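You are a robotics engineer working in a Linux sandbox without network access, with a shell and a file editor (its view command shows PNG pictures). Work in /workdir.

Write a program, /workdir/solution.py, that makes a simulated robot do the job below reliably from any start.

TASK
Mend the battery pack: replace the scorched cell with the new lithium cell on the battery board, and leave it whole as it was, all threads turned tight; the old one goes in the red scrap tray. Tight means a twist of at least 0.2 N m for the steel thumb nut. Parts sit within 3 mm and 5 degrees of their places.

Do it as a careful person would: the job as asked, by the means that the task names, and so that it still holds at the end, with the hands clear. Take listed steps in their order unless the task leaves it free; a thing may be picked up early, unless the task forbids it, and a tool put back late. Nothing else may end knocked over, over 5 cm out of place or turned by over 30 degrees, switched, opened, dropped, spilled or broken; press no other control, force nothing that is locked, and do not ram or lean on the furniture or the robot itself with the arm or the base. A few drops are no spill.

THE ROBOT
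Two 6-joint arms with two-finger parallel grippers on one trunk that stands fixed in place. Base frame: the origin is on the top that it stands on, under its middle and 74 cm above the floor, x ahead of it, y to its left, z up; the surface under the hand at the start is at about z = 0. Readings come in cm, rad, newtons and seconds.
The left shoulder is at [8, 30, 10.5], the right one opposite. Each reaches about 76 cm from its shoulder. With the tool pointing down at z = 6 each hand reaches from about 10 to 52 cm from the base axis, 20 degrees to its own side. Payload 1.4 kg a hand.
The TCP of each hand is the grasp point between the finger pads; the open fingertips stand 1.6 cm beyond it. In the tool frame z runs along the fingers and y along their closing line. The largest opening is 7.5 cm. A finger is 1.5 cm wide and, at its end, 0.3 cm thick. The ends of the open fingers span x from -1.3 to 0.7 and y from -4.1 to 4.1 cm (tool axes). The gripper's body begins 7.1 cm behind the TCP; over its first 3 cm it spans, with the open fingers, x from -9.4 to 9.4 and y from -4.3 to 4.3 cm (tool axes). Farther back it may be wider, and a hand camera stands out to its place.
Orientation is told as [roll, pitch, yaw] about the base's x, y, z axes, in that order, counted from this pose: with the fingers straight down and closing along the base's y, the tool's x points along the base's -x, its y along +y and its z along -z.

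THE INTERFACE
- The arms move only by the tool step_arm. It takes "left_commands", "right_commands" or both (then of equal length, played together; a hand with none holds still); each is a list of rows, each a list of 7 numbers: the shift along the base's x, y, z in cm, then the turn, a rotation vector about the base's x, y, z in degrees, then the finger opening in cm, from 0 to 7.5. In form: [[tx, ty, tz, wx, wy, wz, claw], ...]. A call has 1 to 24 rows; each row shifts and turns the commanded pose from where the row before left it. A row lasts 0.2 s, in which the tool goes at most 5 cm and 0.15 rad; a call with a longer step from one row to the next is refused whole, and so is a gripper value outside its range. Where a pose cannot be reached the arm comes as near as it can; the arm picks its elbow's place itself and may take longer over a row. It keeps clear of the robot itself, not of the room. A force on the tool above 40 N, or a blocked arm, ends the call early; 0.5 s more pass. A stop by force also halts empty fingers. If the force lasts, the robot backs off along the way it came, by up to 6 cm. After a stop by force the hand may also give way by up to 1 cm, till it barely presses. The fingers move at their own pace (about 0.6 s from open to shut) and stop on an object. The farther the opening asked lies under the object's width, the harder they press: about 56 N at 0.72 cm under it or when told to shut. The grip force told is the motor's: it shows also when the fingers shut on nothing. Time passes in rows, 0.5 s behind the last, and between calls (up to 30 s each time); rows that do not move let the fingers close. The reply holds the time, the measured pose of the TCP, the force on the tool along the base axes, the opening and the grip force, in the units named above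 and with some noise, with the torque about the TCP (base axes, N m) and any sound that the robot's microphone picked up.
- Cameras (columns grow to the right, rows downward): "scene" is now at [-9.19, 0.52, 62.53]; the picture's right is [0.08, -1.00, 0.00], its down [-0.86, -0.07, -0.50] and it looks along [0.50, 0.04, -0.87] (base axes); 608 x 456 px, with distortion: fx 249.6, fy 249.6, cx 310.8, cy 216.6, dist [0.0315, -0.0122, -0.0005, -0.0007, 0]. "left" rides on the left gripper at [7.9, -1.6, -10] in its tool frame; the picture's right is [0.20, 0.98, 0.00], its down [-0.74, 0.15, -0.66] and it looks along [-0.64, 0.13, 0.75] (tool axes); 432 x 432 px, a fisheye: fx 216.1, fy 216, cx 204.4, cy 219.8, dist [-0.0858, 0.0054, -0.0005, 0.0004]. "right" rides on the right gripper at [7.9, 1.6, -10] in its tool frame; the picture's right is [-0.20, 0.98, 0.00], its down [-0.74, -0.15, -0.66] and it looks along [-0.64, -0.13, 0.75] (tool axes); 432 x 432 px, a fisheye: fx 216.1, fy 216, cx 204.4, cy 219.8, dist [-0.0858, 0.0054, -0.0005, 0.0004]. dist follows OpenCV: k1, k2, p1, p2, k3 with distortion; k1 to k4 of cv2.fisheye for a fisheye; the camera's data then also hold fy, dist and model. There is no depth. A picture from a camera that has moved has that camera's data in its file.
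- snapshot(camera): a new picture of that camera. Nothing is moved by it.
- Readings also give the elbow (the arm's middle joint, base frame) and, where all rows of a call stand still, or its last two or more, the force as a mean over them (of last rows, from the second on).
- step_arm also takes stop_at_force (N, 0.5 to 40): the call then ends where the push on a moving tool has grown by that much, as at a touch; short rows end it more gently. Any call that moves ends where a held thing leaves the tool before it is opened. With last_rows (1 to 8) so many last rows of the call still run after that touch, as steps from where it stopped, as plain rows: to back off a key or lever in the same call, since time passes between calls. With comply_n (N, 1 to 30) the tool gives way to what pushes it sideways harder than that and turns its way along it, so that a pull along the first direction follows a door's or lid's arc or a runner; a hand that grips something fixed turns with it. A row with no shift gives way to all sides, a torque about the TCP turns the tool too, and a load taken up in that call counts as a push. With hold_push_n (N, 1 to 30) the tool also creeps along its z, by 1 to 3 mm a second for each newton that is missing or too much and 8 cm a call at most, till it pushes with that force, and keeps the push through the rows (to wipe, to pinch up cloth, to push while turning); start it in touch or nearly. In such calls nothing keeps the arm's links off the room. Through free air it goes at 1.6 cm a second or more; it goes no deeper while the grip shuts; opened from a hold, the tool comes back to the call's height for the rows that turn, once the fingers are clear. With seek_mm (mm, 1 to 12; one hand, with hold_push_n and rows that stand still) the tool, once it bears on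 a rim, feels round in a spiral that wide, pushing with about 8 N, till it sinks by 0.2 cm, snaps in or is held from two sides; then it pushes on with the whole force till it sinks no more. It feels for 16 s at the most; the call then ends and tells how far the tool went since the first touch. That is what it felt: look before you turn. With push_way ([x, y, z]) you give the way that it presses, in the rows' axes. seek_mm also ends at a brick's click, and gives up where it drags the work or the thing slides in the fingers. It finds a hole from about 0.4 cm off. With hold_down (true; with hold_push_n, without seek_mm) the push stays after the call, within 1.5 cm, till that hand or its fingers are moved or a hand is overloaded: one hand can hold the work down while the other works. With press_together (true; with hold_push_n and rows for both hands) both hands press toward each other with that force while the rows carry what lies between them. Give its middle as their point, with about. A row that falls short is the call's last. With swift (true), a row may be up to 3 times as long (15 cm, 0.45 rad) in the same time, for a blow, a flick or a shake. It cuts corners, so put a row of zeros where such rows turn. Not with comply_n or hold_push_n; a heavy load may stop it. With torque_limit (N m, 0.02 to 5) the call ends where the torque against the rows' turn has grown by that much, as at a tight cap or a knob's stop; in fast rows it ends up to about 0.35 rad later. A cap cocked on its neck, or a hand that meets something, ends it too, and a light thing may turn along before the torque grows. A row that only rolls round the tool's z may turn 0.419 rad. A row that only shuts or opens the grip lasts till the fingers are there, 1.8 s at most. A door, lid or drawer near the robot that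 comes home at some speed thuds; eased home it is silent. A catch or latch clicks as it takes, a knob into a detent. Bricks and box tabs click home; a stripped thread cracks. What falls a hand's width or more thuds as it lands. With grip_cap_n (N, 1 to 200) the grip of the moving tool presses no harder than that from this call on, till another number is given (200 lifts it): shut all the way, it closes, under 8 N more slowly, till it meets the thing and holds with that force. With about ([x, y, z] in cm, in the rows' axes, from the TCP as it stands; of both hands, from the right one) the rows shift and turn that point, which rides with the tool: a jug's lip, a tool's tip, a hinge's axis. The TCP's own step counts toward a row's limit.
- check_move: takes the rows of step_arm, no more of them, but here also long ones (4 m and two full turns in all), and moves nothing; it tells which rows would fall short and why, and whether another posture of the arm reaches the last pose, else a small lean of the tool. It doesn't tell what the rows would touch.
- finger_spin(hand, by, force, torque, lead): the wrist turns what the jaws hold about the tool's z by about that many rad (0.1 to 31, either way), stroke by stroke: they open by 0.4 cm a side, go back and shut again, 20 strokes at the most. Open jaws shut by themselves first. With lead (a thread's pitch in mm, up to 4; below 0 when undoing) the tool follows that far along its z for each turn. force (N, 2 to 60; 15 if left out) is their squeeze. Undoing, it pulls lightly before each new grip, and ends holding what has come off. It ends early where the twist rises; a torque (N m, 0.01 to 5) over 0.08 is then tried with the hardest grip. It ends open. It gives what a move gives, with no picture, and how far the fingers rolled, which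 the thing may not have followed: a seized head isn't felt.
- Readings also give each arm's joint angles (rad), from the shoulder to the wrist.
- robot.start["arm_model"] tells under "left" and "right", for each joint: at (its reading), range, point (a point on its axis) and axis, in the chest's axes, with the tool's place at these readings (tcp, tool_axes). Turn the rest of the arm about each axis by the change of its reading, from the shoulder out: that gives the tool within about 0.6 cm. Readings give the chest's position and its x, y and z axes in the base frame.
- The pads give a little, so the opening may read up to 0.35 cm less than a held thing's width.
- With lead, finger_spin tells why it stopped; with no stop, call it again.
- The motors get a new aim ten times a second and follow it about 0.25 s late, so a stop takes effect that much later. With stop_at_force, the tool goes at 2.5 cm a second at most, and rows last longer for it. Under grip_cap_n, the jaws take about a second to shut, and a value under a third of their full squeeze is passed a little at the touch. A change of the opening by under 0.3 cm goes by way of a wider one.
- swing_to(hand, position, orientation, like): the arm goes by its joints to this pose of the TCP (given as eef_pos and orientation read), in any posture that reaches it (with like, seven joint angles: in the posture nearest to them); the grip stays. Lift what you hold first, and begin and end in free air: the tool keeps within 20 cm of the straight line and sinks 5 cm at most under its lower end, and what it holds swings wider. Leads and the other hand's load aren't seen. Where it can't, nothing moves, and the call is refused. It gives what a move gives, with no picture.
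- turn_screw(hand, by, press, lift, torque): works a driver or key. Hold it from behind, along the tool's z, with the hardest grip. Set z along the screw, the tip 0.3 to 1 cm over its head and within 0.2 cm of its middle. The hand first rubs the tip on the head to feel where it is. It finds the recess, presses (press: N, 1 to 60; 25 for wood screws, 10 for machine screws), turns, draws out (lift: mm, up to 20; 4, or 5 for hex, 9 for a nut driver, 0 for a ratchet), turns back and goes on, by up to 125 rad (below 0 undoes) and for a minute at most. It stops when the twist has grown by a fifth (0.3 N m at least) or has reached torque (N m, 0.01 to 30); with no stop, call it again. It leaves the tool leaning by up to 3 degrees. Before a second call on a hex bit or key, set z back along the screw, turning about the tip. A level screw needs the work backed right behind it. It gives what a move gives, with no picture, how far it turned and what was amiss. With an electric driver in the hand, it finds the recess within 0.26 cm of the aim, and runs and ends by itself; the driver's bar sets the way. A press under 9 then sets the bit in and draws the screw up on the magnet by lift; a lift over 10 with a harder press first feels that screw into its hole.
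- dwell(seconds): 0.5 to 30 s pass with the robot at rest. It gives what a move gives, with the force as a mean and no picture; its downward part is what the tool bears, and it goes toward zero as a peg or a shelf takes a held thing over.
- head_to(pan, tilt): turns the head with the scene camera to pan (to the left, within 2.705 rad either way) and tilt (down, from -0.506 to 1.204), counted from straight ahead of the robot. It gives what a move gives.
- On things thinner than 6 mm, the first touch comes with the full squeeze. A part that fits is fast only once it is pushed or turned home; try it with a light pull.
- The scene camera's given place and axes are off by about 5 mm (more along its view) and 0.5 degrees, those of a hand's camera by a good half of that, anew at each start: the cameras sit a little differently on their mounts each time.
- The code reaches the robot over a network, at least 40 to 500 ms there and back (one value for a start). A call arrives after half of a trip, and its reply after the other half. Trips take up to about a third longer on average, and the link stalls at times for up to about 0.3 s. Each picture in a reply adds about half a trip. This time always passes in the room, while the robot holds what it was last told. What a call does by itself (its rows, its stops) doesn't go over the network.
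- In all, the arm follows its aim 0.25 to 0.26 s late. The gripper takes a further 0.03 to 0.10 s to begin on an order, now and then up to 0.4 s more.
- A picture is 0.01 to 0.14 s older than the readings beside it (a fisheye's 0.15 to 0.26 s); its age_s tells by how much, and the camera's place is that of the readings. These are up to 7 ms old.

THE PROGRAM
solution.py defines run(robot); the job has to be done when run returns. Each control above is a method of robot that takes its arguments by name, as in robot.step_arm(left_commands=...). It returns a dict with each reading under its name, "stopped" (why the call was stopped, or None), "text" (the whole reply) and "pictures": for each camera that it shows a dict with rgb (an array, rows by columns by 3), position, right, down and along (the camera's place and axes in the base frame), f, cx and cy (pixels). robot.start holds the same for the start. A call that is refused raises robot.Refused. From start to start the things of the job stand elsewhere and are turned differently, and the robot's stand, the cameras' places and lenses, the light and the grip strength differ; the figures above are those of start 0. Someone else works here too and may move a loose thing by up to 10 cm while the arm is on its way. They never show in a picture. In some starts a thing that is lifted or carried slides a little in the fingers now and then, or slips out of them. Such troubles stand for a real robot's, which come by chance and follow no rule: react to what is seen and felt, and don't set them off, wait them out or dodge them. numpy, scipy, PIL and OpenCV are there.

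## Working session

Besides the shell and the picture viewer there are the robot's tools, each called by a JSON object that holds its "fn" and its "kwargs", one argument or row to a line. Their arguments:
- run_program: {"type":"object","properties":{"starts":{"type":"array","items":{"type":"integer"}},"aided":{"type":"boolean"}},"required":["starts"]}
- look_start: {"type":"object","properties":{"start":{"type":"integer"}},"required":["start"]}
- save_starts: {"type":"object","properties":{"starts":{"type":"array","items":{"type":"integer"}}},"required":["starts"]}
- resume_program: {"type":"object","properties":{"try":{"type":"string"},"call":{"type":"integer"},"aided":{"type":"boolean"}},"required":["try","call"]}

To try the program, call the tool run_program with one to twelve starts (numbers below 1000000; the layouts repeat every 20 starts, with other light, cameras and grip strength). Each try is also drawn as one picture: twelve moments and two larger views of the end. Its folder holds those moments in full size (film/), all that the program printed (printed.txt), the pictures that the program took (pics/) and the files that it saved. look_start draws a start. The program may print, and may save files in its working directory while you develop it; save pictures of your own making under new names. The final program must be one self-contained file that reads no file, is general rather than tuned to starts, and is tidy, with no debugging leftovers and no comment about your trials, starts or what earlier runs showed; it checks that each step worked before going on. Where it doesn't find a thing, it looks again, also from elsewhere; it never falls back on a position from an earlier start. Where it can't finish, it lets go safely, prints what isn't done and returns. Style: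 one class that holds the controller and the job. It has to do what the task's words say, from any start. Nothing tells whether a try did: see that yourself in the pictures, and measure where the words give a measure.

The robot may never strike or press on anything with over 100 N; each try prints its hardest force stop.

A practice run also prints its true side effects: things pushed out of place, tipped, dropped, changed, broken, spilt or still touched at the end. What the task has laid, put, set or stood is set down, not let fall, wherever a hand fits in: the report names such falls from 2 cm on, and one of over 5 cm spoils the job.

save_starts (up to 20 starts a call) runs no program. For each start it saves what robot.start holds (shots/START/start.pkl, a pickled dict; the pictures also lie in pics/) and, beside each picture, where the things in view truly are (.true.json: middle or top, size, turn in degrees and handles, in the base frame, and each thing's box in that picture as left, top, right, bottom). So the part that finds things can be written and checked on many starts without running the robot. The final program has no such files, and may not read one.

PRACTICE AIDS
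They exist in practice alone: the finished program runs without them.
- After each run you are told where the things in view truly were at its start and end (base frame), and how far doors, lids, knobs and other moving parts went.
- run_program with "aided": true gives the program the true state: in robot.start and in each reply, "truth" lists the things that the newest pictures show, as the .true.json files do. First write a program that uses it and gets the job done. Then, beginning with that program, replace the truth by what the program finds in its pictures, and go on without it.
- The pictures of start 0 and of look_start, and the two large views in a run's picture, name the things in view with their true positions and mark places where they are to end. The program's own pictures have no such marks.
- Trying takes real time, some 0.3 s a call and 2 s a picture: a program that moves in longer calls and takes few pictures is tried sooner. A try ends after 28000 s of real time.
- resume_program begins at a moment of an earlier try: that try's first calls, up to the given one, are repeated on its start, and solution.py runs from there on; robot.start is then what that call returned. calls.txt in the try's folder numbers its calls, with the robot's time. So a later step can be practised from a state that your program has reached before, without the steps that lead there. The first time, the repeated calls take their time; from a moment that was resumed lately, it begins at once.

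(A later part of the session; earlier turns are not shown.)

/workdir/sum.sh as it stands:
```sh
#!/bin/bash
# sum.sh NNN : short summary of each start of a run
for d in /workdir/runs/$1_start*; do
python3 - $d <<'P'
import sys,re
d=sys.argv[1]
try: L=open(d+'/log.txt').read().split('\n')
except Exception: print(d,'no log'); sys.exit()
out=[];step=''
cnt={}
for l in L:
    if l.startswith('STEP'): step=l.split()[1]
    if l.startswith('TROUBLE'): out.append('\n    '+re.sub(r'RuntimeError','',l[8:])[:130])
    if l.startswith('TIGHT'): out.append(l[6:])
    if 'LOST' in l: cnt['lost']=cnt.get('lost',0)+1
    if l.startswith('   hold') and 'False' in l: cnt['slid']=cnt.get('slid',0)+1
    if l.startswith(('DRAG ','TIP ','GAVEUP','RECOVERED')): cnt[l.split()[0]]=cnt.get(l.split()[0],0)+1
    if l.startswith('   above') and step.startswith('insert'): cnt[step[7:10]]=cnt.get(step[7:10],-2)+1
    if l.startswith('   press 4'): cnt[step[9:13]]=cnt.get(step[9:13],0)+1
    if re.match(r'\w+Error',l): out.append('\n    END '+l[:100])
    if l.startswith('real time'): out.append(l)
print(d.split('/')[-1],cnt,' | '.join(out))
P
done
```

{"fn": "run_program", "kwargs": {
  "starts": [84,85,86,87,88,89,90,91,92,93,94,95],
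  "aided": true
}}

```text
start 84: the program ran to its end; ended at 835 s after 496 calls; force stops 0; side effects: none; picture: runs/032_start84/film.png
truly, at the start (base frame, cm): lithium cell middle [32.0, 5.6, 5.5], turned -90.0 degrees; lithium cell middle [32.0, 3.2, 5.5], turned -90.0 degrees; lithium cell middle [28.4, -23.0, 4.3], turned 14.0 degrees; lithium cell middle [32.0, -1.6, 5.5], turned -90.0 degrees; contact bar middle [32.0, 2.0, 9.2], turned -90.0 degrees; steel thumb nut middle [32.0, 8.8, 10.4], turned -90.0 degrees; steel thumb nut middle [32.0, -4.8, 10.4], turned -90.0 degrees; scorched cell middle [32.0, 0.8, 5.5], turned -90.0 degrees; scrap top [33.0, 26.0, 1.4], turned -90.0 degrees; red scrap tray middle [33.0, 26.0, 2.4], turned -90.0 degrees; cell holder middle [32.0, 2.0, 5.8], turned -90.0 degrees; battery board middle [35.0, 2.0, 1.3], turned -90.0 degrees; battery leaflet middle [66.0, 5.0, 13.3], turned -88.0 degrees
truly, at the end (base frame, cm): lithium cell middle [29.9, 5.8, 5.5], turned -80.0 degrees; lithium cell middle [30.3, 3.5, 5.5], turned -80.0 degrees; lithium cell middle [30.7, 1.1, 5.5], turned 11.0 degrees; lithium cell middle [31.2, -1.3, 5.5], turned -81.0 degrees; contact bar middle [30.6, 2.3, 9.2], turned -80.0 degrees; steel thumb nut middle [29.3, 9.0, 11.0], turned -166.0 degrees; steel thumb nut middle [31.8, -4.4, 11.0], turned -163.0 degrees; scorched cell middle [32.7, 25.7, 4.7], turned -14.0 degrees; scrap top [33.0, 26.0, 1.4], turned -90.0 degrees; red scrap tray middle [33.0, 26.0, 2.4], turned -90.0 degrees; cell holder middle [30.5, 2.3, 5.8], turned -80.0 degrees; battery board middle [35.0, 2.0, 1.3], turned -90.0 degrees; battery leaflet middle [66.0, 5.0, 13.3], turned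 -88.0 degrees

start 85: the program ran to its end; ended at 1151 s after 575 calls; force stops 0; side effects: pk nut1 is still touched; picture: runs/032_start85/film.png
truly, at the start (base frame, cm): lithium cell middle [32.0, -4.4, 5.5], turned -90.0 degrees; lithium cell middle [32.0, -6.8, 5.5], turned -90.0 degrees; lithium cell middle [30.4, -36.4, 4.3], turned -90.0 degrees; lithium cell middle [32.0, -11.6, 5.5], turned -90.0 degrees; contact bar middle [32.0, -8.0, 9.2], turned -90.0 degrees; steel thumb nut middle [32.0, -1.2, 10.4], turned -90.0 degrees; steel thumb nut middle [32.0, -14.8, 10.4], turned -90.0 degrees; scorched cell middle [32.0, -9.2, 5.5], turned -90.0 degrees; scrap top [33.0, 16.0, 1.4], turned -90.0 degrees; red scrap tray middle [33.0, 16.0, 2.4], turned -90.0 degrees; battery board middle [35.0, -8.0, 1.3], turned -90.0 degrees; cell holder middle [32.0, -8.0, 5.8], turned -90.0 degrees; battery leaflet middle [65.1, -1.4, 13.3], turned -89.0 degrees; blue t-shirt middle [36.7, 65.7, 3.2], its own corners (two of the hem, then the upper outer ends) [[34.5, 63.1, 0.1], [35.4, 69.4, 0.1], [34.4, 74.7, 0.1], [40.6, 62.2, 0.1]], the middle of its top edge [37.8, 67.7, 5.8], 18% lying open
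truly, at the end (base frame, cm): lithium cell middle [32.2, -4.3, 5.5], turned -90.0 degrees; lithium cell middle [32.2, -6.7, 5.5], turned -90.0 degrees; lithium cell middle [32.2, -9.1, 5.5], turned 12.0 degrees; lithium cell middle [32.2, -11.5, 5.5], turned -90.0 degrees; contact bar middle [32.2, -7.9, 9.2], turned -90.0 degrees; steel thumb nut middle [37.7, -39.4, 1.7], turned -87.0 degrees; steel thumb nut middle [32.2, -14.5, 11.3], turned 23.0 degrees; scorched cell middle [33.1, 15.8, 4.7], turned 45.0 degrees; scrap top [33.0, 16.0, 1.4], turned -90.0 degrees; cell holder middle [32.2, -7.9, 5.8], turned -90.0 degrees; battery board middle [35.0, -8.0, 1.3], turned -90.0 degrees; red scrap tray middle [33.0, 16.0, 2.4], turned -90.0 degrees; battery leaflet middle [65.1, -1.4, 13.3], turned -89.0 degrees; blue t-shirt middle [36.7, 65.7, 3.2], its own corners (two of the hem, then the upper outer ends) [[34.5, 63.1, 0.1], [35.4, 69.4, 0.1], [34.4, 74.7, 0.1], [40.6, 62.2, 0.1]], the middle of its top edge [37.8, 67.7, 5.8], 18% lying open
EXC KeyError('time cap')

start 86: the program ran to its end; ended at 968 s after 514 calls; force stops 0; side effects: none; picture: runs/032_start86/film.png
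truly, at the start (base frame, cm): lithium cell middle [32.0, 5.6, 5.5], turned -90.0 degrees; lithium cell middle [32.0, 3.2, 5.5], turned -90.0 degrees; lithium cell middle [27.7, -15.4, 4.3], turned -80.0 degrees; lithium cell middle [32.0, -1.6, 5.5], turned -90.0 degrees; contact bar middle [32.0, 2.0, 9.2], turned -90.0 degrees; steel thumb nut middle [32.0, 8.8, 10.4], turned -90.0 degrees; steel thumb nut middle [32.0, -4.8, 10.4], turned -90.0 degrees; scorched cell middle [32.0, 0.8, 5.5], turned -90.0 degrees; scrap top [33.0, 26.0, 1.4], turned -90.0 degrees; red scrap tray middle [33.0, 26.0, 2.4], turned -90.0 degrees; cell holder middle [32.0, 2.0, 5.8], turned -90.0 degrees; battery board middle [35.0, 2.0, 1.3], turned -90.0 degrees; battery leaflet middle [65.8, 3.3, 13.3], turned -92.0 degrees
truly, at the end (base frame, cm): lithium cell middle [31.4, 5.7, 5.5], turned -87.0 degrees; lithium cell middle [31.5, 3.3, 5.5], turned -87.0 degrees; lithium cell middle [31.6, 0.9, 5.5], turned -22.0 degrees; lithium cell middle [31.8, -1.5, 5.5], turned -87.0 degrees; contact bar middle [31.5, 2.1, 9.2], turned -87.0 degrees; steel thumb nut middle [31.2, 8.8, 11.0], turned -120.0 degrees; steel thumb nut middle [31.9, -4.7, 11.0], turned -160.0 degrees; scorched cell middle [32.8, 25.7, 4.7], turned -15.0 degrees; scrap top [33.0, 26.0, 1.4], turned -90.0 degrees; red scrap tray middle [33.0, 26.0, 2.4], turned -90.0 degrees; cell holder middle [31.6, 2.1, 5.8], turned -87.0 degrees; battery board middle [35.0, 2.0, 1.3], turned -90.0 degrees; battery leaflet middle [65.8, 3.3, 13.3], turned -92.0 degrees

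start 87: the program ran to its end; ended at 1152 s after 678 calls; force stops 3, the hardest at 40 N; side effects: pk nut0 on the floor; pk nut1 is still touched; picture: runs/032_start87/film.png
truly, at the start (base frame, cm): lithium cell middle [32.0, 0.6, 5.5], turned -90.0 degrees; lithium cell middle [32.0, -1.8, 5.5], turned -90.0 degrees; lithium cell middle [30.6, -30.7, 4.3], turned 12.0 degrees; lithium cell middle [32.0, -6.6, 5.5], turned -90.0 degrees; contact bar middle [32.0, -3.0, 9.2], turned -90.0 degrees; steel thumb nut middle [32.0, 3.8, 10.4], turned -90.0 degrees; steel thumb nut middle [32.0, -9.8, 10.4], turned -90.0 degrees; scorched cell middle [32.0, -4.2, 5.5], turned -90.0 degrees; scrap top [33.0, 21.0, 1.4], turned -90.0 degrees; red scrap tray middle [33.0, 21.0, 2.4], turned -90.0 degrees; battery board middle [35.0, -3.0, 1.3], turned -90.0 degrees; cell holder middle [32.0, -3.0, 5.8], turned -90.0 degrees; battery leaflet middle [65.9, -0.2, 13.3], turned -89.0 degrees; blue t-shirt middle [36.7, 70.7, 3.2], its own corners (two of the hem, then the upper outer ends) [[34.5, 68.1, 0.1], [35.4, 74.4, 0.1], [34.4, 79.7, 0.1], [40.6, 67.2, 0.1]], the middle of its top edge [37.8, 72.7, 5.8], 18% lying open
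truly, at the end (base frame, cm): lithium cell middle [30.4, 0.8, 5.5], turned -82.0 degrees; lithium cell middle [30.7, -1.5, 5.5], turned -82.0 degrees; lithium cell middle [31.1, -3.9, 5.5], turned 102.0 degrees; lithium cell middle [31.4, -6.3, 5.5], turned -82.0 degrees; contact bar middle [31.0, -2.7, 9.2], turned -82.0 degrees; steel thumb nut middle [31.8, -9.5, 11.3], turned -43.0 degrees; scorched cell middle [32.6, 20.8, 4.7], turned -15.0 degrees; scrap top [33.0, 21.0, 1.4], turned -90.0 degrees; cell holder middle [30.9, -2.7, 5.8], turned -82.0 degrees; battery board middle [35.0, -3.0, 1.3], turned -90.0 degrees; red scrap tray middle [33.0, 21.0, 2.4], turned -90.0 degrees; battery leaflet middle [65.9, -0.2, 13.3], turned -89.0 degrees; blue t-shirt middle [36.7, 70.7, 3.2], its own corners (two of the hem, then the upper outer ends) [[34.5, 68.1, 0.1], [35.4, 74.4, 0.1], [34.4, 79.7, 0.1], [40.6, 67.2, 0.1]], the middle of its top edge [37.8, 72.7, 5.8], 18% lying open
EXC KeyError('time cap')

start 88: the program ran to its end; ended at 1104 s after 569 calls; force stops 0; side effects: none; picture: runs/032_start88/film.png
truly, at the start (base frame, cm): lithium cell middle [32.0, -4.4, 5.5], turned -90.0 degrees; lithium cell middle [32.0, -6.8, 5.5], turned -90.0 degrees; lithium cell middle [34.0, 4.3, 4.3], turned -70.0 degrees; lithium cell middle [32.0, -11.6, 5.5], turned -90.0 degrees; contact bar middle [32.0, -8.0, 9.2], turned -90.0 degrees; steel thumb nut middle [32.0, -1.2, 10.4], turned -90.0 degrees; steel thumb nut middle [32.0, -14.8, 10.4], turned -90.0 degrees; scorched cell middle [32.0, -9.2, 5.5], turned -90.0 degrees; scrap top [33.0, 16.0, 1.4], turned -90.0 degrees; red scrap tray middle [33.0, 16.0, 2.4], turned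 -90.0 degrees; battery board middle [35.0, -8.0, 1.3], turned -90.0 degrees; cell holder middle [32.0, -8.0, 5.8], turned -90.0 degrees; battery leaflet middle [65.8, -7.3, 13.3], turned -91.0 degrees; blue t-shirt middle [36.7, 65.7, 3.2], its own corners (two of the hem, then the upper outer ends) [[34.5, 63.1, 0.1], [35.4, 69.4, 0.1], [34.4, 74.7, 0.1], [40.6, 62.2, 0.1]], the middle of its top edge [37.8, 67.7, 5.8], 18% lying open
truly, at the end (base frame, cm): lithium cell middle [32.0, -4.4, 5.5], turned -90.0 degrees; lithium cell middle [32.1, -6.8, 5.5], turned -90.0 degrees; lithium cell middle [32.1, -9.2, 5.5], turned -40.0 degrees; lithium cell middle [32.1, -11.6, 5.5], turned -90.0 degrees; contact bar middle [32.0, -8.0, 9.2], turned -90.0 degrees; steel thumb nut middle [32.0, -1.2, 11.0], turned -165.0 degrees; steel thumb nut middle [32.1, -14.8, 11.0], turned -138.0 degrees; scorched cell middle [32.9, 15.6, 4.7], turned -30.0 degrees; scrap top [33.0, 16.0, 1.4], turned -90.0 degrees; red scrap tray middle [33.0, 16.0, 2.4], turned -90.0 degrees; battery board middle [35.0, -8.0, 1.3], turned -90.0 degrees; cell holder middle [32.1, -8.0, 5.8], turned -90.0 degrees; battery leaflet middle [65.8, -7.3, 13.3], turned -91.0 degrees; blue t-shirt middle [36.7, 65.7, 3.2], its own corners (two of the hem, then the upper outer ends) [[34.5, 63.1, 0.1], [35.4, 69.4, 0.1], [34.4, 74.7, 0.1], [40.6, 62.2, 0.1]], the middle of its top edge [37.8, 67.7, 5.8], 18% lying open

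start 89: the program ran to its end; ended at 1035 s after 739 calls; force stops 0; side effects: none; picture: runs/032_start89/film.png
truly, at the start (base frame, cm): lithium cell middle [27.0, 5.6, 5.5], turned -90.0 degrees; lithium cell middle [27.0, 3.2, 5.5], turned -90.0 degrees; lithium cell middle [17.1, -17.5, 4.3], turned -125.0 degrees; lithium cell middle [27.0, -1.6, 5.5], turned -90.0 degrees; contact bar middle [27.0, 2.0, 9.2], turned -90.0 degrees; steel thumb nut middle [27.0, 8.8, 10.4], turned -90.0 degrees; steel thumb nut middle [27.0, -4.8, 10.4], turned -90.0 degrees; scorched cell middle [27.0, 0.8, 5.5], turned -90.0 degrees; scrap top [28.0, 26.0, 1.4], turned -90.0 degrees; red scrap tray middle [28.0, 26.0, 2.4], turned -90.0 degrees; battery leaflet middle [60.1, 6.4, 13.3], turned -88.0 degrees; battery board middle [30.0, 2.0, 1.3], turned -90.0 degrees; cell holder middle [27.0, 2.0, 5.8], turned -90.0 degrees
truly, at the end (base frame, cm): lithium cell middle [25.5, 5.8, 5.5], turned -83.0 degrees; lithium cell middle [25.9, 3.4, 5.5], turned -82.0 degrees; lithium cell middle [26.2, 1.0, 5.5], turned -57.0 degrees; lithium cell middle [26.5, -1.4, 5.5], turned -82.0 degrees; contact bar middle [26.0, 2.2, 9.2], turned -82.0 degrees; steel thumb nut middle [25.1, 8.9, 11.0], turned -171.0 degrees; steel thumb nut middle [27.0, -4.5, 11.0], turned -168.0 degrees; scorched cell middle [27.7, 25.8, 4.7], turned -17.0 degrees; scrap top [28.0, 26.0, 1.4], turned -90.0 degrees; red scrap tray middle [28.0, 26.0, 2.4], turned -90.0 degrees; battery leaflet middle [60.1, 6.4, 13.3], turned -88.0 degrees; battery board middle [30.0, 2.0, 1.3], turned -90.0 degrees; cell holder middle [26.0, 2.2, 5.8], turned -82.0 degrees

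start 90: the program ran to its end; ended at 1005 s after 535 calls; force stops 1, the hardest at 40 N; side effects: none; picture: runs/032_start90/film.png
truly, at the start (base frame, cm): lithium cell middle [32.0, 0.6, 5.5], turned -90.0 degrees; lithium cell middle [32.0, -1.8, 5.5], turned -90.0 degrees; lithium cell middle [25.6, -17.1, 4.3], turned 121.0 degrees; lithium cell middle [32.0, -6.6, 5.5], turned -90.0 degrees; contact bar middle [32.0, -3.0, 9.2], turned -90.0 degrees; steel thumb nut middle [32.0, 3.8, 10.4], turned -90.0 degrees; steel thumb nut middle [32.0, -9.8, 10.4], turned -90.0 degrees; scorched cell middle [32.0, -4.2, 5.5], turned -90.0 degrees; scrap top [33.0, 21.0, 1.4], turned -90.0 degrees; red scrap tray middle [33.0, 21.0, 2.4], turned -90.0 degrees; battery board middle [35.0, -3.0, 1.3], turned -90.0 degrees; cell holder middle [32.0, -3.0, 5.8], turned -90.0 degrees; battery leaflet middle [65.1, -3.8, 13.3], turned -88.0 degrees; blue t-shirt middle [36.7, 70.7, 3.2], its own corners (two of the hem, then the upper outer ends) [[34.5, 68.1, 0.1], [35.4, 74.4, 0.1], [34.4, 79.7, 0.1], [40.6, 67.2, 0.1]], the middle of its top edge [37.8, 72.7, 5.8], 18% lying open
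truly, at the end (base frame, cm): lithium cell middle [31.6, 0.6, 5.5], turned -88.0 degrees; lithium cell middle [31.7, -1.8, 5.5], turned -88.0 degrees; lithium cell middle [31.8, -4.2, 5.5], turned -179.0 degrees; lithium cell middle [31.9, -6.6, 5.5], turned -88.0 degrees; contact bar middle [31.7, -3.0, 9.2], turned -88.0 degrees; steel thumb nut middle [31.5, 3.8, 11.0], turned -139.0 degrees; steel thumb nut middle [32.1, -9.8, 11.0], turned -103.0 degrees; scorched cell middle [32.5, 21.0, 4.7], turned -15.0 degrees; scrap top [33.0, 21.0, 1.4], turned -90.0 degrees; red scrap tray middle [33.0, 21.0, 2.4], turned -90.0 degrees; battery board middle [35.0, -3.0, 1.3], turned -90.0 degrees; cell holder middle [31.8, -3.0, 5.8], turned -87.0 degrees; battery leaflet middle [65.1, -3.8, 13.3], turned -88.0 degrees; blue t-shirt middle [36.7, 70.7, 3.2], its own corners (two of the hem, then the upper outer ends) [[34.5, 68.1, 0.1], [35.4, 74.4, 0.1], [34.4, 79.7, 0.1], [40.6, 67.2, 0.1]], the middle of its top edge [37.8, 72.7, 5.8], 18% lying open

start 91: the program ran to its end; ended at 1027 s after 579 calls; force stops 0; side effects: none; picture: runs/032_start91/film.png
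truly, at the start (base frame, cm): lithium cell middle [27.0, -9.4, 5.5], turned -90.0 degrees; lithium cell middle [27.0, -11.8, 5.5], turned -90.0 degrees; lithium cell middle [22.9, -32.7, 4.3], turned 142.0 degrees; lithium cell middle [27.0, -16.6, 5.5], turned -90.0 degrees; contact bar middle [27.0, -13.0, 9.2], turned -90.0 degrees; steel thumb nut middle [27.0, -6.2, 10.4], turned -90.0 degrees; steel thumb nut middle [27.0, -19.8, 10.4], turned -90.0 degrees; scorched cell middle [27.0, -14.2, 5.5], turned -90.0 degrees; scrap top [29.5, 3.3, 1.4], turned -11.0 degrees; battery board middle [30.0, -13.0, 1.3], turned -90.0 degrees; cell holder middle [27.0, -13.0, 5.8], turned -90.0 degrees; battery leaflet middle [61.1, -14.8, 13.3], turned -89.0 degrees; red scrap tray middle [29.5, 3.3, 2.4], turned -11.0 degrees; blue t-shirt middle [31.7, 60.7, 3.2], its own corners (two of the hem, then the upper outer ends) [[29.5, 58.1, 0.1], [30.4, 64.4, 0.1], [29.4, 69.7, 0.1], [35.6, 57.2, 0.1]], the middle of its top edge [32.8, 62.7, 5.8], 18% lying open
truly, at the end (base frame, cm): lithium cell middle [27.2, -9.3, 5.5], turned -91.0 degrees; lithium cell middle [27.2, -11.7, 5.5], turned -91.0 degrees; lithium cell middle [27.2, -14.1, 5.5], turned -97.0 degrees; lithium cell middle [27.2, -16.4, 5.5], turned -91.0 degrees; contact bar middle [27.2, -12.9, 9.2], turned -90.0 degrees; steel thumb nut middle [27.2, -6.1, 11.0], turned -134.0 degrees; steel thumb nut middle [27.1, -19.7, 11.0], turned -168.0 degrees; scorched cell middle [29.1, 3.1, 4.7], turned -125.0 degrees; scrap top [29.5, 2.5, 1.4], turned -10.0 degrees; battery board middle [30.0, -13.0, 1.3], turned -90.0 degrees; cell holder middle [27.2, -12.9, 5.8], turned -90.0 degrees; battery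 leaflet middle [61.1, -14.8, 13.3], turned -89.0 degrees; red scrap tray middle [29.5, 2.5, 2.4], turned -10.0 degrees; blue t-shirt middle [31.7, 60.7, 3.2], its own corners (two of the hem, then the upper outer ends) [[29.5, 58.1, 0.1], [30.4, 64.4, 0.1], [29.4, 69.7, 0.1], [35.6, 57.2, 0.1]], the middle of its top edge [32.8, 62.7, 5.8], 18% lying open

start 92: the program ran to its end; ended at 945 s after 530 calls; force stops 0; side effects: none; picture: runs/032_start92/film.png
truly, at the start (base frame, cm): lithium cell middle [32.0, -4.4, 5.5], turned -90.0 degrees; lithium cell middle [32.0, -6.8, 5.5], turned -90.0 degrees; lithium cell middle [40.1, -9.4, 4.3], turned 145.0 degrees; lithium cell middle [32.0, -11.6, 5.5], turned -90.0 degrees; contact bar middle [32.0, -8.0, 9.2], turned -90.0 degrees; steel thumb nut middle [32.0, -1.2, 10.4], turned -90.0 degrees; steel thumb nut middle [32.0, -14.8, 10.4], turned -90.0 degrees; scorched cell middle [32.0, -9.2, 5.5], turned -90.0 degrees; scrap top [33.0, 16.0, 1.4], turned -90.0 degrees; red scrap tray middle [33.0, 16.0, 2.4], turned -90.0 degrees; battery board middle [35.0, -8.0, 1.3], turned -90.0 degrees; cell holder middle [32.0, -8.0, 5.8], turned -90.0 degrees; battery leaflet middle [65.4, -5.0, 13.3], turned -92.0 degrees; blue t-shirt middle [36.7, 65.7, 3.2], its own corners (two of the hem, then the upper outer ends) [[34.5, 63.1, 0.1], [35.4, 69.4, 0.1], [34.4, 74.7, 0.1], [40.6, 62.2, 0.1]], the middle of its top edge [37.8, 67.7, 5.8], 18% lying open
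truly, at the end (base frame, cm): lithium cell middle [31.8, -4.4, 5.5], turned -91.0 degrees; lithium cell middle [31.8, -6.9, 5.5], turned -91.0 degrees; lithium cell middle [31.7, -9.3, 5.5], turned -124.0 degrees; lithium cell middle [31.7, -11.7, 5.5], turned -91.0 degrees; contact bar middle [31.8, -8.1, 9.2], turned -92.0 degrees; steel thumb nut middle [31.9, -1.3, 11.0], turned -122.0 degrees; steel thumb nut middle [31.6, -14.9, 11.0], turned -174.0 degrees; scorched cell middle [32.5, 15.8, 4.7], turned -29.0 degrees; scrap top [33.0, 16.0, 1.4], turned -90.0 degrees; red scrap tray middle [33.0, 16.0, 2.4], turned -90.0 degrees; battery board middle [35.0, -8.0, 1.3], turned -90.0 degrees; cell holder middle [31.7, -8.1, 5.8], turned -91.0 degrees; battery leaflet middle [65.4, -5.0, 13.3], turned -92.0 degrees; blue t-shirt middle [36.7, 65.7, 3.2], its own corners (two of the hem, then the upper outer ends) [[34.5, 63.1, 0.1], [35.4, 69.4, 0.1], [34.4, 74.7, 0.1], [40.6, 62.2, 0.1]], the middle of its top edge [37.8, 67.7, 5.8], 18% lying open

start 93: the program ran to its end; ended at 891 s after 550 calls; force stops 0; side effects: none; picture: runs/032_start93/film.png
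truly, at the start (base frame, cm): lithium cell middle [27.0, -4.4, 5.5], turned -90.0 degrees; lithium cell middle [27.0, -6.8, 5.5], turned -90.0 degrees; lithium cell middle [18.1, -8.7, 4.3], turned 128.0 degrees; lithium cell middle [27.0, -11.6, 5.5], turned -90.0 degrees; contact bar middle [27.0, -8.0, 9.2], turned -90.0 degrees; steel thumb nut middle [27.0, -1.2, 10.4], turned -90.0 degrees; steel thumb nut middle [27.0, -14.8, 10.4], turned -90.0 degrees; scorched cell middle [27.0, -9.2, 5.5], turned -90.0 degrees; scrap top [28.0, 16.0, 1.4], turned -90.0 degrees; red scrap tray middle [28.0, 16.0, 2.4], turned -90.0 degrees; battery board middle [30.0, -8.0, 1.3], turned -90.0 degrees; cell holder middle [27.0, -8.0, 5.8], turned -90.0 degrees; battery leaflet middle [60.8, -5.5, 13.3], turned -88.0 degrees; blue t-shirt middle [31.7, 65.7, 3.2], its own corners (two of the hem, then the upper outer ends) [[29.5, 63.1, 0.1], [30.4, 69.4, 0.1], [29.4, 74.7, 0.1], [35.6, 62.2, 0.1]], the middle of its top edge [32.8, 67.7, 5.8], 18% lying open
truly, at the end (base frame, cm): lithium cell middle [27.0, -4.4, 5.5], turned -89.0 degrees; lithium cell middle [27.0, -6.8, 5.5], turned -89.0 degrees; lithium cell middle [27.0, -9.3, 5.5], turned 158.0 degrees; lithium cell middle [27.0, -11.7, 5.5], turned -89.0 degrees; contact bar middle [27.0, -8.1, 9.2], turned -90.0 degrees; steel thumb nut middle [27.0, -1.3, 11.0], turned -162.0 degrees; steel thumb nut middle [27.0, -14.9, 11.0], turned -168.0 degrees; scorched cell middle [27.9, 15.7, 4.7], turned -30.0 degrees; scrap top [28.0, 16.0, 1.4], turned -90.0 degrees; red scrap tray middle [28.0, 16.0, 2.4], turned -90.0 degrees; battery board middle [30.0, -8.0, 1.3], turned -90.0 degrees; cell holder middle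 [27.0, -8.1, 5.8], turned -90.0 degrees; battery leaflet middle [60.8, -5.5, 13.3], turned -88.0 degrees; blue t-shirt middle [31.7, 65.7, 3.2], its own corners (two of the hem, then the upper outer ends) [[29.5, 63.1, 0.1], [30.4, 69.4, 0.1], [29.4, 74.7, 0.1], [35.6, 62.2, 0.1]], the middle of its top edge [32.8, 67.7, 5.8], 18% lying open

start 94: the program ran to its end; ended at 874 s after 497 calls; force stops 0; side effects: none; picture: runs/032_start94/film.png
truly, at the start (base frame, cm): lithium cell middle [32.0, -4.4, 5.5], turned -90.0 degrees; lithium cell middle [32.0, -6.8, 5.5], turned -90.0 degrees; lithium cell middle [39.7, -13.9, 4.3], turned -164.0 degrees; lithium cell middle [32.0, -11.6, 5.5], turned -90.0 degrees; contact bar middle [32.0, -8.0, 9.2], turned -90.0 degrees; steel thumb nut middle [32.0, -1.2, 10.4], turned -90.0 degrees; steel thumb nut middle [32.0, -14.8, 10.4], turned -90.0 degrees; scorched cell middle [32.0, -9.2, 5.5], turned -90.0 degrees; scrap top [33.0, 16.0, 1.4], turned -90.0 degrees; red scrap tray middle [33.0, 16.0, 2.4], turned -90.0 degrees; battery board middle [35.0, -8.0, 1.3], turned -90.0 degrees; cell holder middle [32.0, -8.0, 5.8], turned -90.0 degrees; battery leaflet middle [66.4, -6.6, 13.3], turned -89.0 degrees; blue t-shirt middle [36.7, 65.7, 3.2], its own corners (two of the hem, then the upper outer ends) [[34.5, 63.1, 0.1], [35.4, 69.4, 0.1], [34.4, 74.7, 0.1], [40.6, 62.2, 0.1]], the middle of its top edge [37.8, 67.7, 5.8], 18% lying open
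truly, at the end (base frame, cm): lithium cell middle [31.9, -4.4, 5.5], turned -90.0 degrees; lithium cell middle [31.8, -6.8, 5.5], turned -90.0 degrees; lithium cell middle [31.8, -9.2, 5.5], turned -35.0 degrees; lithium cell middle [31.8, -11.6, 5.5], turned -90.0 degrees; contact bar middle [31.9, -8.0, 9.2], turned -91.0 degrees; steel thumb nut middle [32.0, -1.2, 11.0], turned 132.0 degrees; steel thumb nut middle [31.7, -14.8, 11.0], turned -170.0 degrees; scorched cell middle [32.9, 15.7, 4.7], turned -30.0 degrees; scrap top [33.0, 16.0, 1.4], turned -90.0 degrees; red scrap tray middle [33.0, 16.0, 2.4], turned -90.0 degrees; battery board middle [35.0, -8.0, 1.3], turned -90.0 degrees; cell holder middle [31.8, -8.0, 5.8], turned -91.0 degrees; battery leaflet middle [66.4, -6.6, 13.3], turned -89.0 degrees

start 95: the program ran to its end; ended at 990 s after 589 calls; force stops 0; side effects: none; picture: runs/032_start95/film.png
truly, at the start (base frame, cm): lithium cell middle [32.0, 5.6, 5.5], turned -90.0 degrees; lithium cell middle [32.0, 3.2, 5.5], turned -90.0 degrees; lithium cell middle [22.3, -21.7, 4.3], turned -46.0 degrees; lithium cell middle [32.0, -1.6, 5.5], turned -90.0 degrees; contact bar middle [32.0, 2.0, 9.2], turned -90.0 degrees; steel thumb nut middle [32.0, 8.8, 10.4], turned -90.0 degrees; steel thumb nut middle [32.0, -4.8, 10.4], turned -90.0 degrees; scorched cell middle [32.0, 0.8, 5.5], turned -90.0 degrees; scrap top [33.0, 26.0, 1.4], turned -90.0 degrees; red scrap tray middle [33.0, 26.0, 2.4], turned -90.0 degrees; cell holder middle [32.0, 2.0, 5.8], turned -90.0 degrees; battery board middle [35.0, 2.0, 1.3], turned -90.0 degrees; battery leaflet middle [65.2, 1.8, 13.3], turned -88.0 degrees
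truly, at the end (base frame, cm): lithium cell middle [30.8, 5.7, 5.5], turned -84.0 degrees; lithium cell middle [31.1, 3.3, 5.5], turned -84.0 degrees; lithium cell middle [31.3, 0.9, 5.5], turned 43.0 degrees; lithium cell middle [31.6, -1.5, 5.5], turned -84.0 degrees; contact bar middle [31.2, 2.1, 9.2], turned -84.0 degrees; steel thumb nut middle [30.5, 8.8, 11.0], turned -123.0 degrees; steel thumb nut middle [31.9, -4.7, 11.0], turned -160.0 degrees; scorched cell middle [33.0, 25.8, 2.3], turned -90.0 degrees; scrap top [33.0, 26.1, 1.4], turned -89.0 degrees; red scrap tray middle [33.0, 26.1, 2.4], turned -89.0 degrees; cell holder middle [31.2, 2.1, 5.8], turned -84.0 degrees; battery board middle [35.0, 2.0, 1.3], turned -90.0 degrees; battery leaflet middle [65.2, 1.8, 13.3], turned -88.0 degrees
```

```bash
cd /workdir; ./sum.sh 032; grep -h "HANDOVER\|HANDED" -A0 runs/032_start*/log.txt | head -60
```

```text
032_start84 {'slid': 2, 'new': 1, 'con': 1, 'righ': 1, 'left': 1} 
    take_off_contactbar ('the contact bar slipped out of the fingers') # 274 t 493.1 | 
    insert_newcell ('the new cell slipped out of the fingers') # 352 t 623.5 | real time 1350 cpu 56 sim 834.8
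032_start85 {'slid': 3, 'new': 1, 'DRAG': 2, 'con': 1} 
    scrap ('the scorched cell slipped out of the fingers') # 303 t 577.5 | 
    insert_contactbar ('the contact bar slipped out of the fingers') # 419 t 746.9 | 
    END KeyError: 'time cap' | real time 1803 cpu 187 sim 1151.3
032_start86 {'new': 1, 'DRAG': 1, 'con': 1, 'righ': 1, 'left': 1} 
    take_off_rightnut ('the right nut slipped out of the fingers') # 116 t 242.7 | 
    insert_contactbar ('the contact bar slipped out of the fingers') # 376 t 700.6 | real time 1507 cpu 72 sim 968.2
032_start87 {'slid': 2, 'lost': 2, 'new': 1, 'con': 2} 
    take_off_leftnut ('the left nut slipped out of the fingers') # 247 t 474.8 | 
    insert_contactbar ('the contact bar is not where it was') # 492 t 857.7 | 
    insert_contactbar ('the left arm was stopped on its way') # 504 t 892.3 | 
    insert_contactbar ('the left arm was stopped on its way') # 513 t 908.8 | 
    insert_contactbar ('the left arm was stopped on its way') # 522 t 925.0 | 
    insert_contactbar ('the contact bar could not be lifted') # 537 t 950.3 | 
    screw_on_rightnut ('the right nut slipped out of the fingers') # 622 t 1077.5 | 
    END KeyError: 'time cap' | real time 1734 cpu 122 sim 1151.4
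032_start88 {'slid': 2, 'new': 1, 'DRAG': 2, 'lost': 1, 'con': 1, 'righ': 1, 'left': 1} 
    take_off_rightnut ('the right nut slipped out of the fingers') # 122 t 242.2 | 
    take_off_contactbar ('the contact bar slipped out of the fingers') # 277 t 526.6 | real time 1762 cpu 162 sim 1103.7
032_start89 {'slid': 8, 'new': 1, 'lost': 1, 'con': 1, 'righ': 1, 'left': 1} 
    scrap ('the scorched cell slipped out of the fingers') # 298 t 508.4 | 
    scrap ('the scorched cell is out of reach') # 549 t 781.3 | 
    insert_newcell ('the new cell slipped out of the fingers') # 594 t 835.5 | real time 1665 cpu 56 sim 1034.9
032_start90 {'DRAG': 1, 'slid': 5, 'new': 1, 'con': 1, 'righ': 1, 'left': 1} 
    take_off_rightnut ('the right nut slipped out of the fingers') # 110 t 235.6 | 
    insert_contactbar ('the contact bar is not where it was') # 372 t 723.0 | 
    screw_on_rightnut ('the right nut slipped out of the fingers') # 463 t 888.1 | real time 1543 cpu 57 sim 1005.0
032_start91 {'DRAG': 2, 'lost': 4, 'slid': 4, 'new': 1, 'con': 2, 'righ': 1, 'left': 1} real time 1584 cpu 93 sim 1026.7
032_start92 {'DRAG': 1, 'slid': 3, 'new': 1, 'con': 1, 'righ': 1, 'left': 1} real time 1439 cpu 36 sim 944.6
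032_start93 {'DRAG': 2, 'slid': 2, 'new': 7, 'con': 1, 'righ': 1, 'left': 1} real time 1432 cpu 53 sim 891.2
032_start94 {'slid': 1, 'new': 1, 'con': 1, 'righ': 1, 'left': 1} 
    take_off_leftnut ('the left nut slipped out of the fingers') # 244 t 492.5 | 
    insert_newcell ('the new cell slipped out of the fingers') # 322 t 607.5 | real time 1343 cpu 35 sim 874.0
032_start95 {'slid': 1, 'new': 1, 'con': 1, 'righ': 1, 'left': 1} 
    take_off_contactbar ('the contact bar slipped out of the fingers') # 258 t 482.6 | 
    scrap ('the scorched cell slipped out of the fingers') # 312 t 582.8 | 
    scrap ('the scorched cell slipped out of the fingers') # 374 t 680.1 | real time 1517 cpu 71 sim 989.5
HANDOVER right [ 9.5  -5.21  4.31] tilt [-0.  -0.2] FLIP yaw -178.1
--
HANDED left [-5.03  9.27 24.37] tilt [-0.5 55.1] FLIP yaw 180.0 F [array([0.6, 0.8, 0.5]), array([0.9, 1. , 0.9])]
--
HANDOVER right [10.51 -1.82  4.06] tilt [0.4 0.3] yaw -0.8
--
HANDED left [-5.06  4.35 25.09] tilt [  0.  -55.2] yaw 0.2 F [array([ 0. ,  0.5, -0.6]), array([0.8, 0.6, 1.9])]
--
HANDOVER left [10.39 15.85  4.43] tilt [-0.5  0.5] FLIP yaw -179.8
HANDED right [-4.36  1.64 25.02] tilt [ -0.7 -55.3] FLIP yaw 179.8 F [array([ 2.1, -1.2,  0.6]), array([0.1, 1.4, 0.2])]
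--
HANDOVER left [-7.54 26.94  4.6 ] tilt [ 0.5 -0.1] yaw -1.4
--
HANDED right [ 0.25 11.46 24.88] tilt [ 0.4 55.3] yaw -0.2 F [array([ 2. , -1.5, -0.3]), array([ 0.4, -0.7,  0. ])]
--
HANDOVER right [  4.81 -30.75   4.14] tilt [-1.6  1. ] FLIP yaw -89.7
--
HANDED left [ 0.31 14.91 24.98] tilt [-0.4 55.3] FLIP yaw 0.3 F [array([-0.4, -0.1,  0.1]), array([1.8, 1.5, 1.1])]
--
HANDOVER left [-7.61 11.99  4.34] tilt [ 0.2 -0.6] yaw 0.0
--
HANDED right [-5.84  6.52 24.97] tilt [ 0.3 55.4] yaw -0.3 F [array([ 2.4, -0.8,  1.3]), array([-2.1, -0.7,  0.6])]
--
HANDOVER right [ -7.   -25.62   4.88] tilt [ 1.1 -0.3] FLIP yaw 179.0
--
HANDED left [-5.55  9.35 24.93] tilt [-0.1 55.4] FLIP yaw -0.1 F [array([ 0. , -0.2, -0.3]), array([ 2. , -0.1,  0.7])]
--
HANDOVER right [ -7.92 -11.46   9.44] tilt [0.9 0.2] yaw -0.0
--
HANDED left [-0.53  9.76 24.79] tilt [  0.6 -55.3] yaw 0.3 F [array([-0.1,  0.3,  1.1]), array([1.8, 0.9, 1. ])]
--
HANDOVER left [11.68 25.4   4.05] tilt [-0.8  0.5] FLIP yaw -179.6
--
HANDED right [-0.52  6.99 24.67] tilt [ -0.3 -55.4] FLIP yaw 180.0 F [array([ 1.4, -1.4,  0.2]), array([ 0.7, -0.5,  0.3])]
```

```bash
cd /workdir; sed -n '/STEP insert_contactbar/,$p' runs/032_start87/log.txt | grep -v "^ look\|trim\|STATE" | cut -c1-260 | head -110
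```

```text
STEP insert_contactbar # 485 t 851.0
PICK contact bar right lean 0.25 side 0.00 yaw 90 claw 5.0 [10.36 -1.53  1.45] tilt [0. 0.] yaw -0.2
   find 190 still_there contact bar True [(182, 0.77), (181, 0.77), (128, 0.65), (18, 0.09), (23, 0.12)] [10.32 -1.64  1.54] tilt [0. 0.] yaw -0.2 ERR [0.12 0.06 0.04] true yaw 0.0 tilt 0
   find 192 still_there contact bar False [(45, 0.19), (21, 0.13), (20, 0.13), (17, 0.1), (18, 0.14)]
TROUBLE insert_contactbar RuntimeError('the contact bar is not where it was') # 492 t 857.7
STEP insert_contactbar # 495 t 865.2
   find 195 spot contact bar True [(191, 0.97), (140, 0.71), (149, 0.76), (28, 0.16), (41, 0.21), (33, 0.26)] [16.    6.21  1.51] tilt [0. 0.] FLIP yaw -178.5 ERR [0.   0.01 0.01] true yaw 1.0 tilt 0
   find 197 examine contact bar True [(156, 0.8), (203, 0.86), (48, 0.2), (148, 0.76), (12, 0.07), (123, 0.63)] [15.95  6.26  1.59] tilt [ 0. -0.] yaw 1.3 ERR [-0.05  0.06  0.09] true yaw 1.0 tilt 0
SOUGHT contact bar [15.95  6.26  1.59] tilt [ 0. -0.] yaw 1.3 ERR [-0.05  0.06  0.09] true yaw 1.0 tilt 0 in 14
PICK contact bar left lean 0.45 side 0.00 yaw -89 claw 5.0 [15.95  6.26  1.59] tilt [ 0. -0.] yaw 1.3
   find 199 still_there contact bar True [(206, 0.87), (206, 0.87), (57, 0.29), (20, 0.1)] [15.99  6.35  1.54] tilt [ 0. -0.] yaw 1.2 ERR [-0.01  0.15  0.04] true yaw 1.0 tilt 0
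   #503 step_arm {} | stopped in row 6 (left hand): the force on the tool passed its limit at 40 N (the readings are from after the stop); the commanded pose is now the measured one |  | w 5.01 g 0.1 F [-4.0, 2.5, -0.9] M [-0.01, -0.03, 0.03] t 891.1
TROUBLE insert_contactbar RuntimeError('the left arm was stopped on its way') # 504 t 892.3
STEP insert_contactbar # 507 t 898.4
PICK contact bar left lean 0.45 side 0.00 yaw -89 claw 5.0 [15.99  6.35  1.54] tilt [ 0. -0.] yaw 1.2
   find 202 still_there contact bar True [(209, 0.89), (208, 0.88), (62, 0.32)] [16.01  6.32  1.5 ] tilt [0. 0.] yaw 1.1 ERR [ 0.01  0.12 -0.  ] true yaw 1.0 tilt 0
   #512 step_arm {} | stopped in row 6 (left hand): the force on the tool passed its limit at 40 N (the readings are from after the stop); the commanded pose is now the measured one |  | w 5.01 g 0.1 F [-3.2, 2.1, -1.4] M [0.02, 0.02, 0.01] t 907.6
TROUBLE insert_contactbar RuntimeError('the left arm was stopped on its way') # 513 t 908.8
STEP insert_contactbar # 516 t 914.9
PICK contact bar left lean 0.45 side 0.00 yaw -89 claw 5.0 [16.01  6.32  1.5 ] tilt [0. 0.] yaw 1.1
   find 205 still_there contact bar True [(207, 0.88), (207, 0.88), (50, 0.26)] [15.99  6.32  1.52] tilt [ 0. -0.] yaw 1.1 ERR [-0.01  0.12  0.02] true yaw 1.0 tilt 0
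   #521 step_arm {} | stopped in row 6 (left hand): the force on the tool passed its limit at 40 N (the readings are from after the stop); the commanded pose is now the measured one |  | w 5.01 g 0.0 F [-2.0, 1.5, 0.1] M [0.0, 0.04, 0.0] t 923.8
TROUBLE insert_contactbar RuntimeError('the left arm was stopped on its way') # 522 t 925.0
STEP insert_contactbar # 525 t 931.3
PICK contact bar left lean 0.45 side 0.00 yaw -89 claw 5.0 [15.99  6.32  1.52] tilt [ 0. -0.] yaw 1.1
   find 208 still_there contact bar True [(197, 0.86), (204, 0.89), (39, 0.21), (19, 0.1)] [15.99  6.38  1.58] tilt [0. 0.] yaw 1.1 ERR [-0.01  0.18  0.08] true yaw 1.0 tilt 0
   find 210 still_there contact bar True [(66, 0.34), (150, 0.81), (46, 0.27), (122, 0.8)] [16.33  6.19  1.79] tilt [ 0. -0.] yaw -0.2 ERR [ 0.33 -0.01  0.29] true yaw 1.0 tilt 0
   SHUT False 1 0.07 [ 2.5 -0.9  0.1]
TROUBLE insert_contactbar RuntimeError('the contact bar could not be lifted') # 537 t 950.3
STEP insert_contactbar # 540 t 957.0
   find 213 spot contact bar True [(190, 0.97), (149, 0.76), (143, 0.73), (23, 0.13), (32, 0.25), (33, 0.17)] [16.11  6.17  1.52] tilt [0. 0.] FLIP yaw -178.7 ERR [0.01 0.07 0.02] true yaw 1.0 tilt 0
   find 215 examine contact bar True [(161, 0.82), (206, 0.87), (60, 0.25), (18, 0.14), (157, 0.8), (10, 0.06)] [16.06  6.18  1.59] tilt [-0.  0.] yaw 1.0 ERR [-0.04  0.08  0.09] true yaw 1.0 tilt 0
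SOUGHT contact bar [16.06  6.18  1.59] tilt [-0.  0.] yaw 1.0 ERR [-0.04  0.08  0.09] true yaw 1.0 tilt 0 in 14
PICK contact bar left lean 0.45 side 0.00 yaw -89 claw 5.0 [16.06  6.18  1.59] tilt [-0.  0.] yaw 1.0
   find 217 still_there contact bar True [(203, 0.86), (202, 0.86), (11, 0.07)] [16.09  6.22  1.5 ] tilt [ 0. -0.] yaw 0.8 ERR [-0.01  0.12 -0.  ] true yaw 1.0 tilt 0
   find 219 still_there contact bar True [(175, 0.79), (177, 0.8)] [16.13  6.54  1.48] tilt [ 0. -0.] yaw 1.1 ERR [ 0.03  0.44 -0.02] true yaw 1.0 tilt 0
   hold 222 contact bar True [(142, 0.76), (143, 0.76), (132, 0.7)] d [0. 0. 0.] [0. 0. 0.] [16.12  6.97  4.94] tilt [ 1.9 -1.1] yaw 1.5 ERR [0.12 0.47 0.04] true yaw 1.0 tilt 1
SET contact bar [10.5  3.   1.5] tilt [ 0. -0.] yaw -0.0
   hold 224 contact bar True [(139, 0.74), (137, 0.73), (138, 0.73)] d [0. 0. 0.] [0. 0. 0.] [10.12  3.71  1.87] tilt [ 1.9 -1.2] yaw -0.1 ERR [-0.08  0.21  0.07] true yaw 0.0 tilt 1
   find 226 still_there contact bar True [(165, 0.7), (195, 0.83), (147, 0.75), (45, 0.19), (18, 0.1), (22, 0.12)] [10.4   3.56  1.52] tilt [-0. -0.] yaw -0.1 ERR [0.1  0.16 0.02] true yaw 0.0 tilt 0
PICK contact bar left lean 0.25 side 0.00 yaw -90 claw 5.0 [10.4   3.56  1.52] tilt [-0. -0.] yaw -0.1
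   find 228 still_there contact bar True [(207, 0.88), (207, 0.88), (125, 0.64), (121, 0.62), (40, 0.32)] [10.41  3.54  1.53] tilt [ 0. -0.] yaw -0.2 ERR [0.11 0.14 0.03] true yaw 0.0 tilt 0
   find 230 still_there contact bar True [(194, 0.82), (195, 0.83), (140, 0.71), (21, 0.12), (15, 0.1), (27, 0.18)] [10.53  3.32  1.43] tilt [-0.  0.] yaw -0.3 ERR [ 0.23 -0.08 -0.07] true yaw 0.0 tilt 0
   hold 233 contact bar True [(142, 0.76), (153, 0.82), (152, 0.81)] d [0. 0. 0.] [0. 0. 0.] [10.08  3.93  4.02] tilt [ 2.  -1.7] yaw -0.3 ERR [ 0.18  0.03 -0.08] true yaw 0.0 tilt 2
   hold 235 contact bar True [(148, 0.8), (154, 0.82), (154, 0.82)] d [0. 0. 0.] [0. 0. 0.] [-0.64  0.19 12.84] tilt [ 0.1 -0.7] yaw 7.8 ERR [-0.04  0.09  0.14] true yaw 8.0 tilt 0
   hold 237 contact bar True [(141, 0.76), (148, 0.79), (149, 0.8)] d [0. 0. 0.] [0. 0. 0.] [-0.89  0.44 11.28] tilt [ 0.1 -0.5] yaw 7.8 ERR [0.01 0.14 0.08] true yaw 8.0 tilt 0
   above 2.02 xy [-0.02 -0.13] F [ 1.9 -3.3  4.4] # 591
   hold 239 contact bar True [(147, 0.79), (148, 0.8), (142, 0.76)] d [0. 0. 0.] [0. 0. 0.] [-1.11  0.22 12.74] tilt [0.2 0.9] yaw 7.6 ERR [0.09 0.02 0.14] true yaw 8.0 tilt 0
   hold 241 contact bar True [(148, 0.8), (146, 0.78), (145, 0.78)] d [0. 0. 0.] [0. 0. 0.] [-1.04  0.48 11.36] tilt [ 0. -0.] yaw 7.9 ERR [-0.04  0.08  0.16] true yaw 8.0 tilt 0
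   above 1.03 xy [-0.05  0.13] F [ 2.1 -2.2  0.2] # 599
   above 1.03 xy [-0.05  0.13] F [ 2.1 -2.2  0.2] # 599
   press 6 -0.05 F [ 0.3 -0.8 11.1] # 601
   above 0.05 xy [0.03 0.08] F [ 0.3 -0.8 11.1] # 601
   seat contact bar 0.87
STEP screw_on_rightnut # 604 t 1049.4
PICK right nut right lean 0.16 side 0.00 yaw 30 claw 5.0 [ -7.63 -15.11   1.7 ] tilt [0. 0.] yaw -15.0
   find 244 still_there right nut True [(11, 0.56), (11, 0.61), (19, 0.56)] [ -7.58 -15.14   1.7 ] tilt [-0.  0.] yaw -15.0 ERR [0.02 0.06 0.  ] true yaw -33.0 tilt 0
   find 246 still_there right nut False [(0, 0.25)]
   hold 249 right nut True [(29, 0.81), (31, 0.86), (14, 0.35)] d [0. 0. 0.] [0. 0. 0.] [ -6.65 -14.68   7.52] tilt [-0.6 -0.2] yaw 30.3 ERR [ 0.05  0.12 -0.08] true yaw -34.0 tilt 1
DROPPING right nut at [-0.83 -7.67 14.04]
DROP at row 16 of 22
TROUBLE screw_on_rightnut RuntimeError('the right nut slipped out of the fingers') # 622 t 1077.5
STEP screw_on_rightnut # 627 t 1086.2
   find 252 spot right nut True [(53, 1.1), (34, 0.35), (43, 0.68), (49, 0.84), (41, 0.56), (40, 0.44)] [ -0.93 -12.73   1.7 ] tilt [0. 0.] yaw 0.0 ERR [0.07 0.07 0.  ] true yaw 61.0 tilt 0
   find 256 examine right nut True [(48, 1.27), (44, 1.23), (48, 1.27), (44, 1.23), (47, 1.04), (44, 1.06)] [ -1.   -12.77   1.7 ] tilt [ 0. -0.] yaw -3.4 ERR [ 0.    0.03 -0.  ] true yaw 61.0 tilt 0
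SOUGHT right nut [ -1.   -12.77   1.7 ] tilt [ 0. -0.] yaw -3.4 ERR [ 0.    0.03 -0.  ] true yaw 61.0 tilt 0 in 11
PICK right nut right lean -0.10 side 0.00 yaw -45 claw 5.0 [ -1.   -12.77   1.7 ] tilt [ 0. -0.] yaw -3.4
   find 258 still_there right nut True [(46, 1.0), (46, 1.01), (42, 0.73)] [ -1.05 -12.68   1.7 ] tilt [ 0. -0.] yaw -5.4 ERR [-0.05  0.12 -0.  ] true yaw 61.0 tilt 0
   find 260 still_there right nut True [(40, 0.72), (28, 0.31), (41, 0.72)] [ -1.09 -12.75   1.7 ] tilt [ 0. -0.] yaw -5.4 ERR [-0.09  0.05  0.  ] true yaw 61.0 tilt 0
   hold 263 right nut True [(25, 0.76), (26, 0.76), (24, 0.69)] d [0. 0. 0.] [0. 0. 0.] [ -1.04 -12.63   6.06] tilt [-0.4 -0. ] yaw -45.2 ERR [-0.24  0.07  0.06] true yaw 61.0 tilt 0
SET right nut [  6.  -31.5   1.7] tilt [ 0. -0.] yaw -15.0
   hold 265 right nut True [(17, 0.5), (22, 0.65), (22, 0.65)] d [0. 0. 0.] [0. 0. 0.] [  6.39 -31.2    4.16] tilt [-0.6 -0.5] yaw -15.1 ERR [-0.01 -0.1   0.06] true yaw -89.0 tilt 1
   find 267 still_there right nut True [(39, 0.73), (45, 0.8), (36, 0.47)] [  6.17 -31.17   1.7 ] tilt [-0.  0.] yaw -14.9 ERR [0.07 0.03 0.  ] true yaw -89.0 tilt 0
PICK right nut right lean 0.16 side 0.00 yaw 0 claw 5.0 [  6.17 -31.17   1.7 ] tilt [-0.  0.] yaw -14.9
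   find 269 still_there right nut True [(44, 0.83), (45, 0.82), (38, 0.56)] [  6.14 -31.14   1.7 ] tilt [-0.  0.] yaw -14.5 ERR [ 0.04  0.06 -0.  ] true yaw -89.0 tilt 0
   find 271 still_there right nut True [(46, 0.91), (47, 0.9), (38, 0.58)] [  6.14 -31.18   1.7 ] tilt [-0. -0.] yaw -14.4 ERR [0.04 0.02 0.  ] true yaw -89.0 tilt 0
   hold 274 right nut True [(27, 0.71), (26, 0.68), (28, 0.74)] d [0. 0. 0.] [0. 0. 0.] [  5.94 -31.17   4.61] tilt [0.3 0.2] yaw -0.0 ERR [ 0.04 -0.07  0.01] true yaw -89.0 tilt 0
   hold 276 right nut True [(31, 0.82), (30, 0.79), (30, 0.79)] d [0. 0. 0.] [0. 0. 0.] [ 0.1  -6.7  13.48] tilt [-0.8 -0.2] yaw 135.8 ERR [ 0.   -0.    0.08] true yaw 47.0 tilt 1
   hold 278 right nut True [(30, 0.79), (29, 0.76), (29, 0.76)] d [0. 0. 0.] [0. 0. 0.] [-0.12 -6.7  11.3 ] tilt [0.6 0.8] yaw 135.6 ERR [-0.02 -0.    0.1 ] true yaw 47.0 tilt 1
   hold 280 right nut True [(30, 0.79), (29, 0.76), (29, 0.76)] d [0. 0. 0.] [0. 0. 0.] [-0.28 -6.52 11.31] tilt [0.4 0.4] yaw 135.8 ERR [0.02 0.08 0.11] true yaw 47.0 tilt 1
Traceback (most recent call last):
  File "/workdir/dev/dev.py", line 179, in main
    try: go(c)
         ~~^^^
  File "solution.py", line 32, in go
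    c.mend()
    ~~~~~~^^
  File "/workdir/dev/sol_032.py", line 1851, in mend
    trouble = self.attempt(*step)
  File "/workdir/dev/dev.py", line 114, in attempt
    s.step=name; r=super().attempt(st,*a); s.dump(name); r=r and RuntimeError(str(r)); s.save(True); return r
                   ~~~~~~~~~~~~~~~^^^^^^^
  File "/workdir/dev/sol_032.py", line 1831, in attempt
    return step(*things)
  File "/workdir/dev/dev.py", line 108, in st
    try: return step(*a)
                ~~~~^^^^
  File "solution.py", line 30, in screw_on
    c.start_thread(c.fetch(nut,c.pack@nut.place,[(low+high)/2],[hand]),nut); c.rest(hand,NUT_CLAW); c.rise(hand)
    ~~~~~~~~~~~~~~^^^^^^^^^^^^^^^^^^^^^^^^^^^^^^^^^^^^^^^^^^^^^^^^^^^^^^^^^
  File "/workdir/dev/sol_032.py", line 1684, in start_thread
    self.line_up(hand, shift(.12 * x, .12 * y) @ over, high)
    ~~~~~~~~~~~~^^^^^^^^^^^^^^^^^^^^^^^^^^^^^^^^^^^^^^^^^^^^
  File "/workdir/dev/sol_032.py", line 1531, in line_up
    self.play(hand, [before + hand.sag + lead] * 2)
    ~~~~~~~~~^^^^^^^^^^^^^^^^^^^^^^^^^^^^^^^^^^^^^^
  File "/workdir/dev/dev.py", line 94, in play
    try: return super().play(hand,aims,claw,**o)
```

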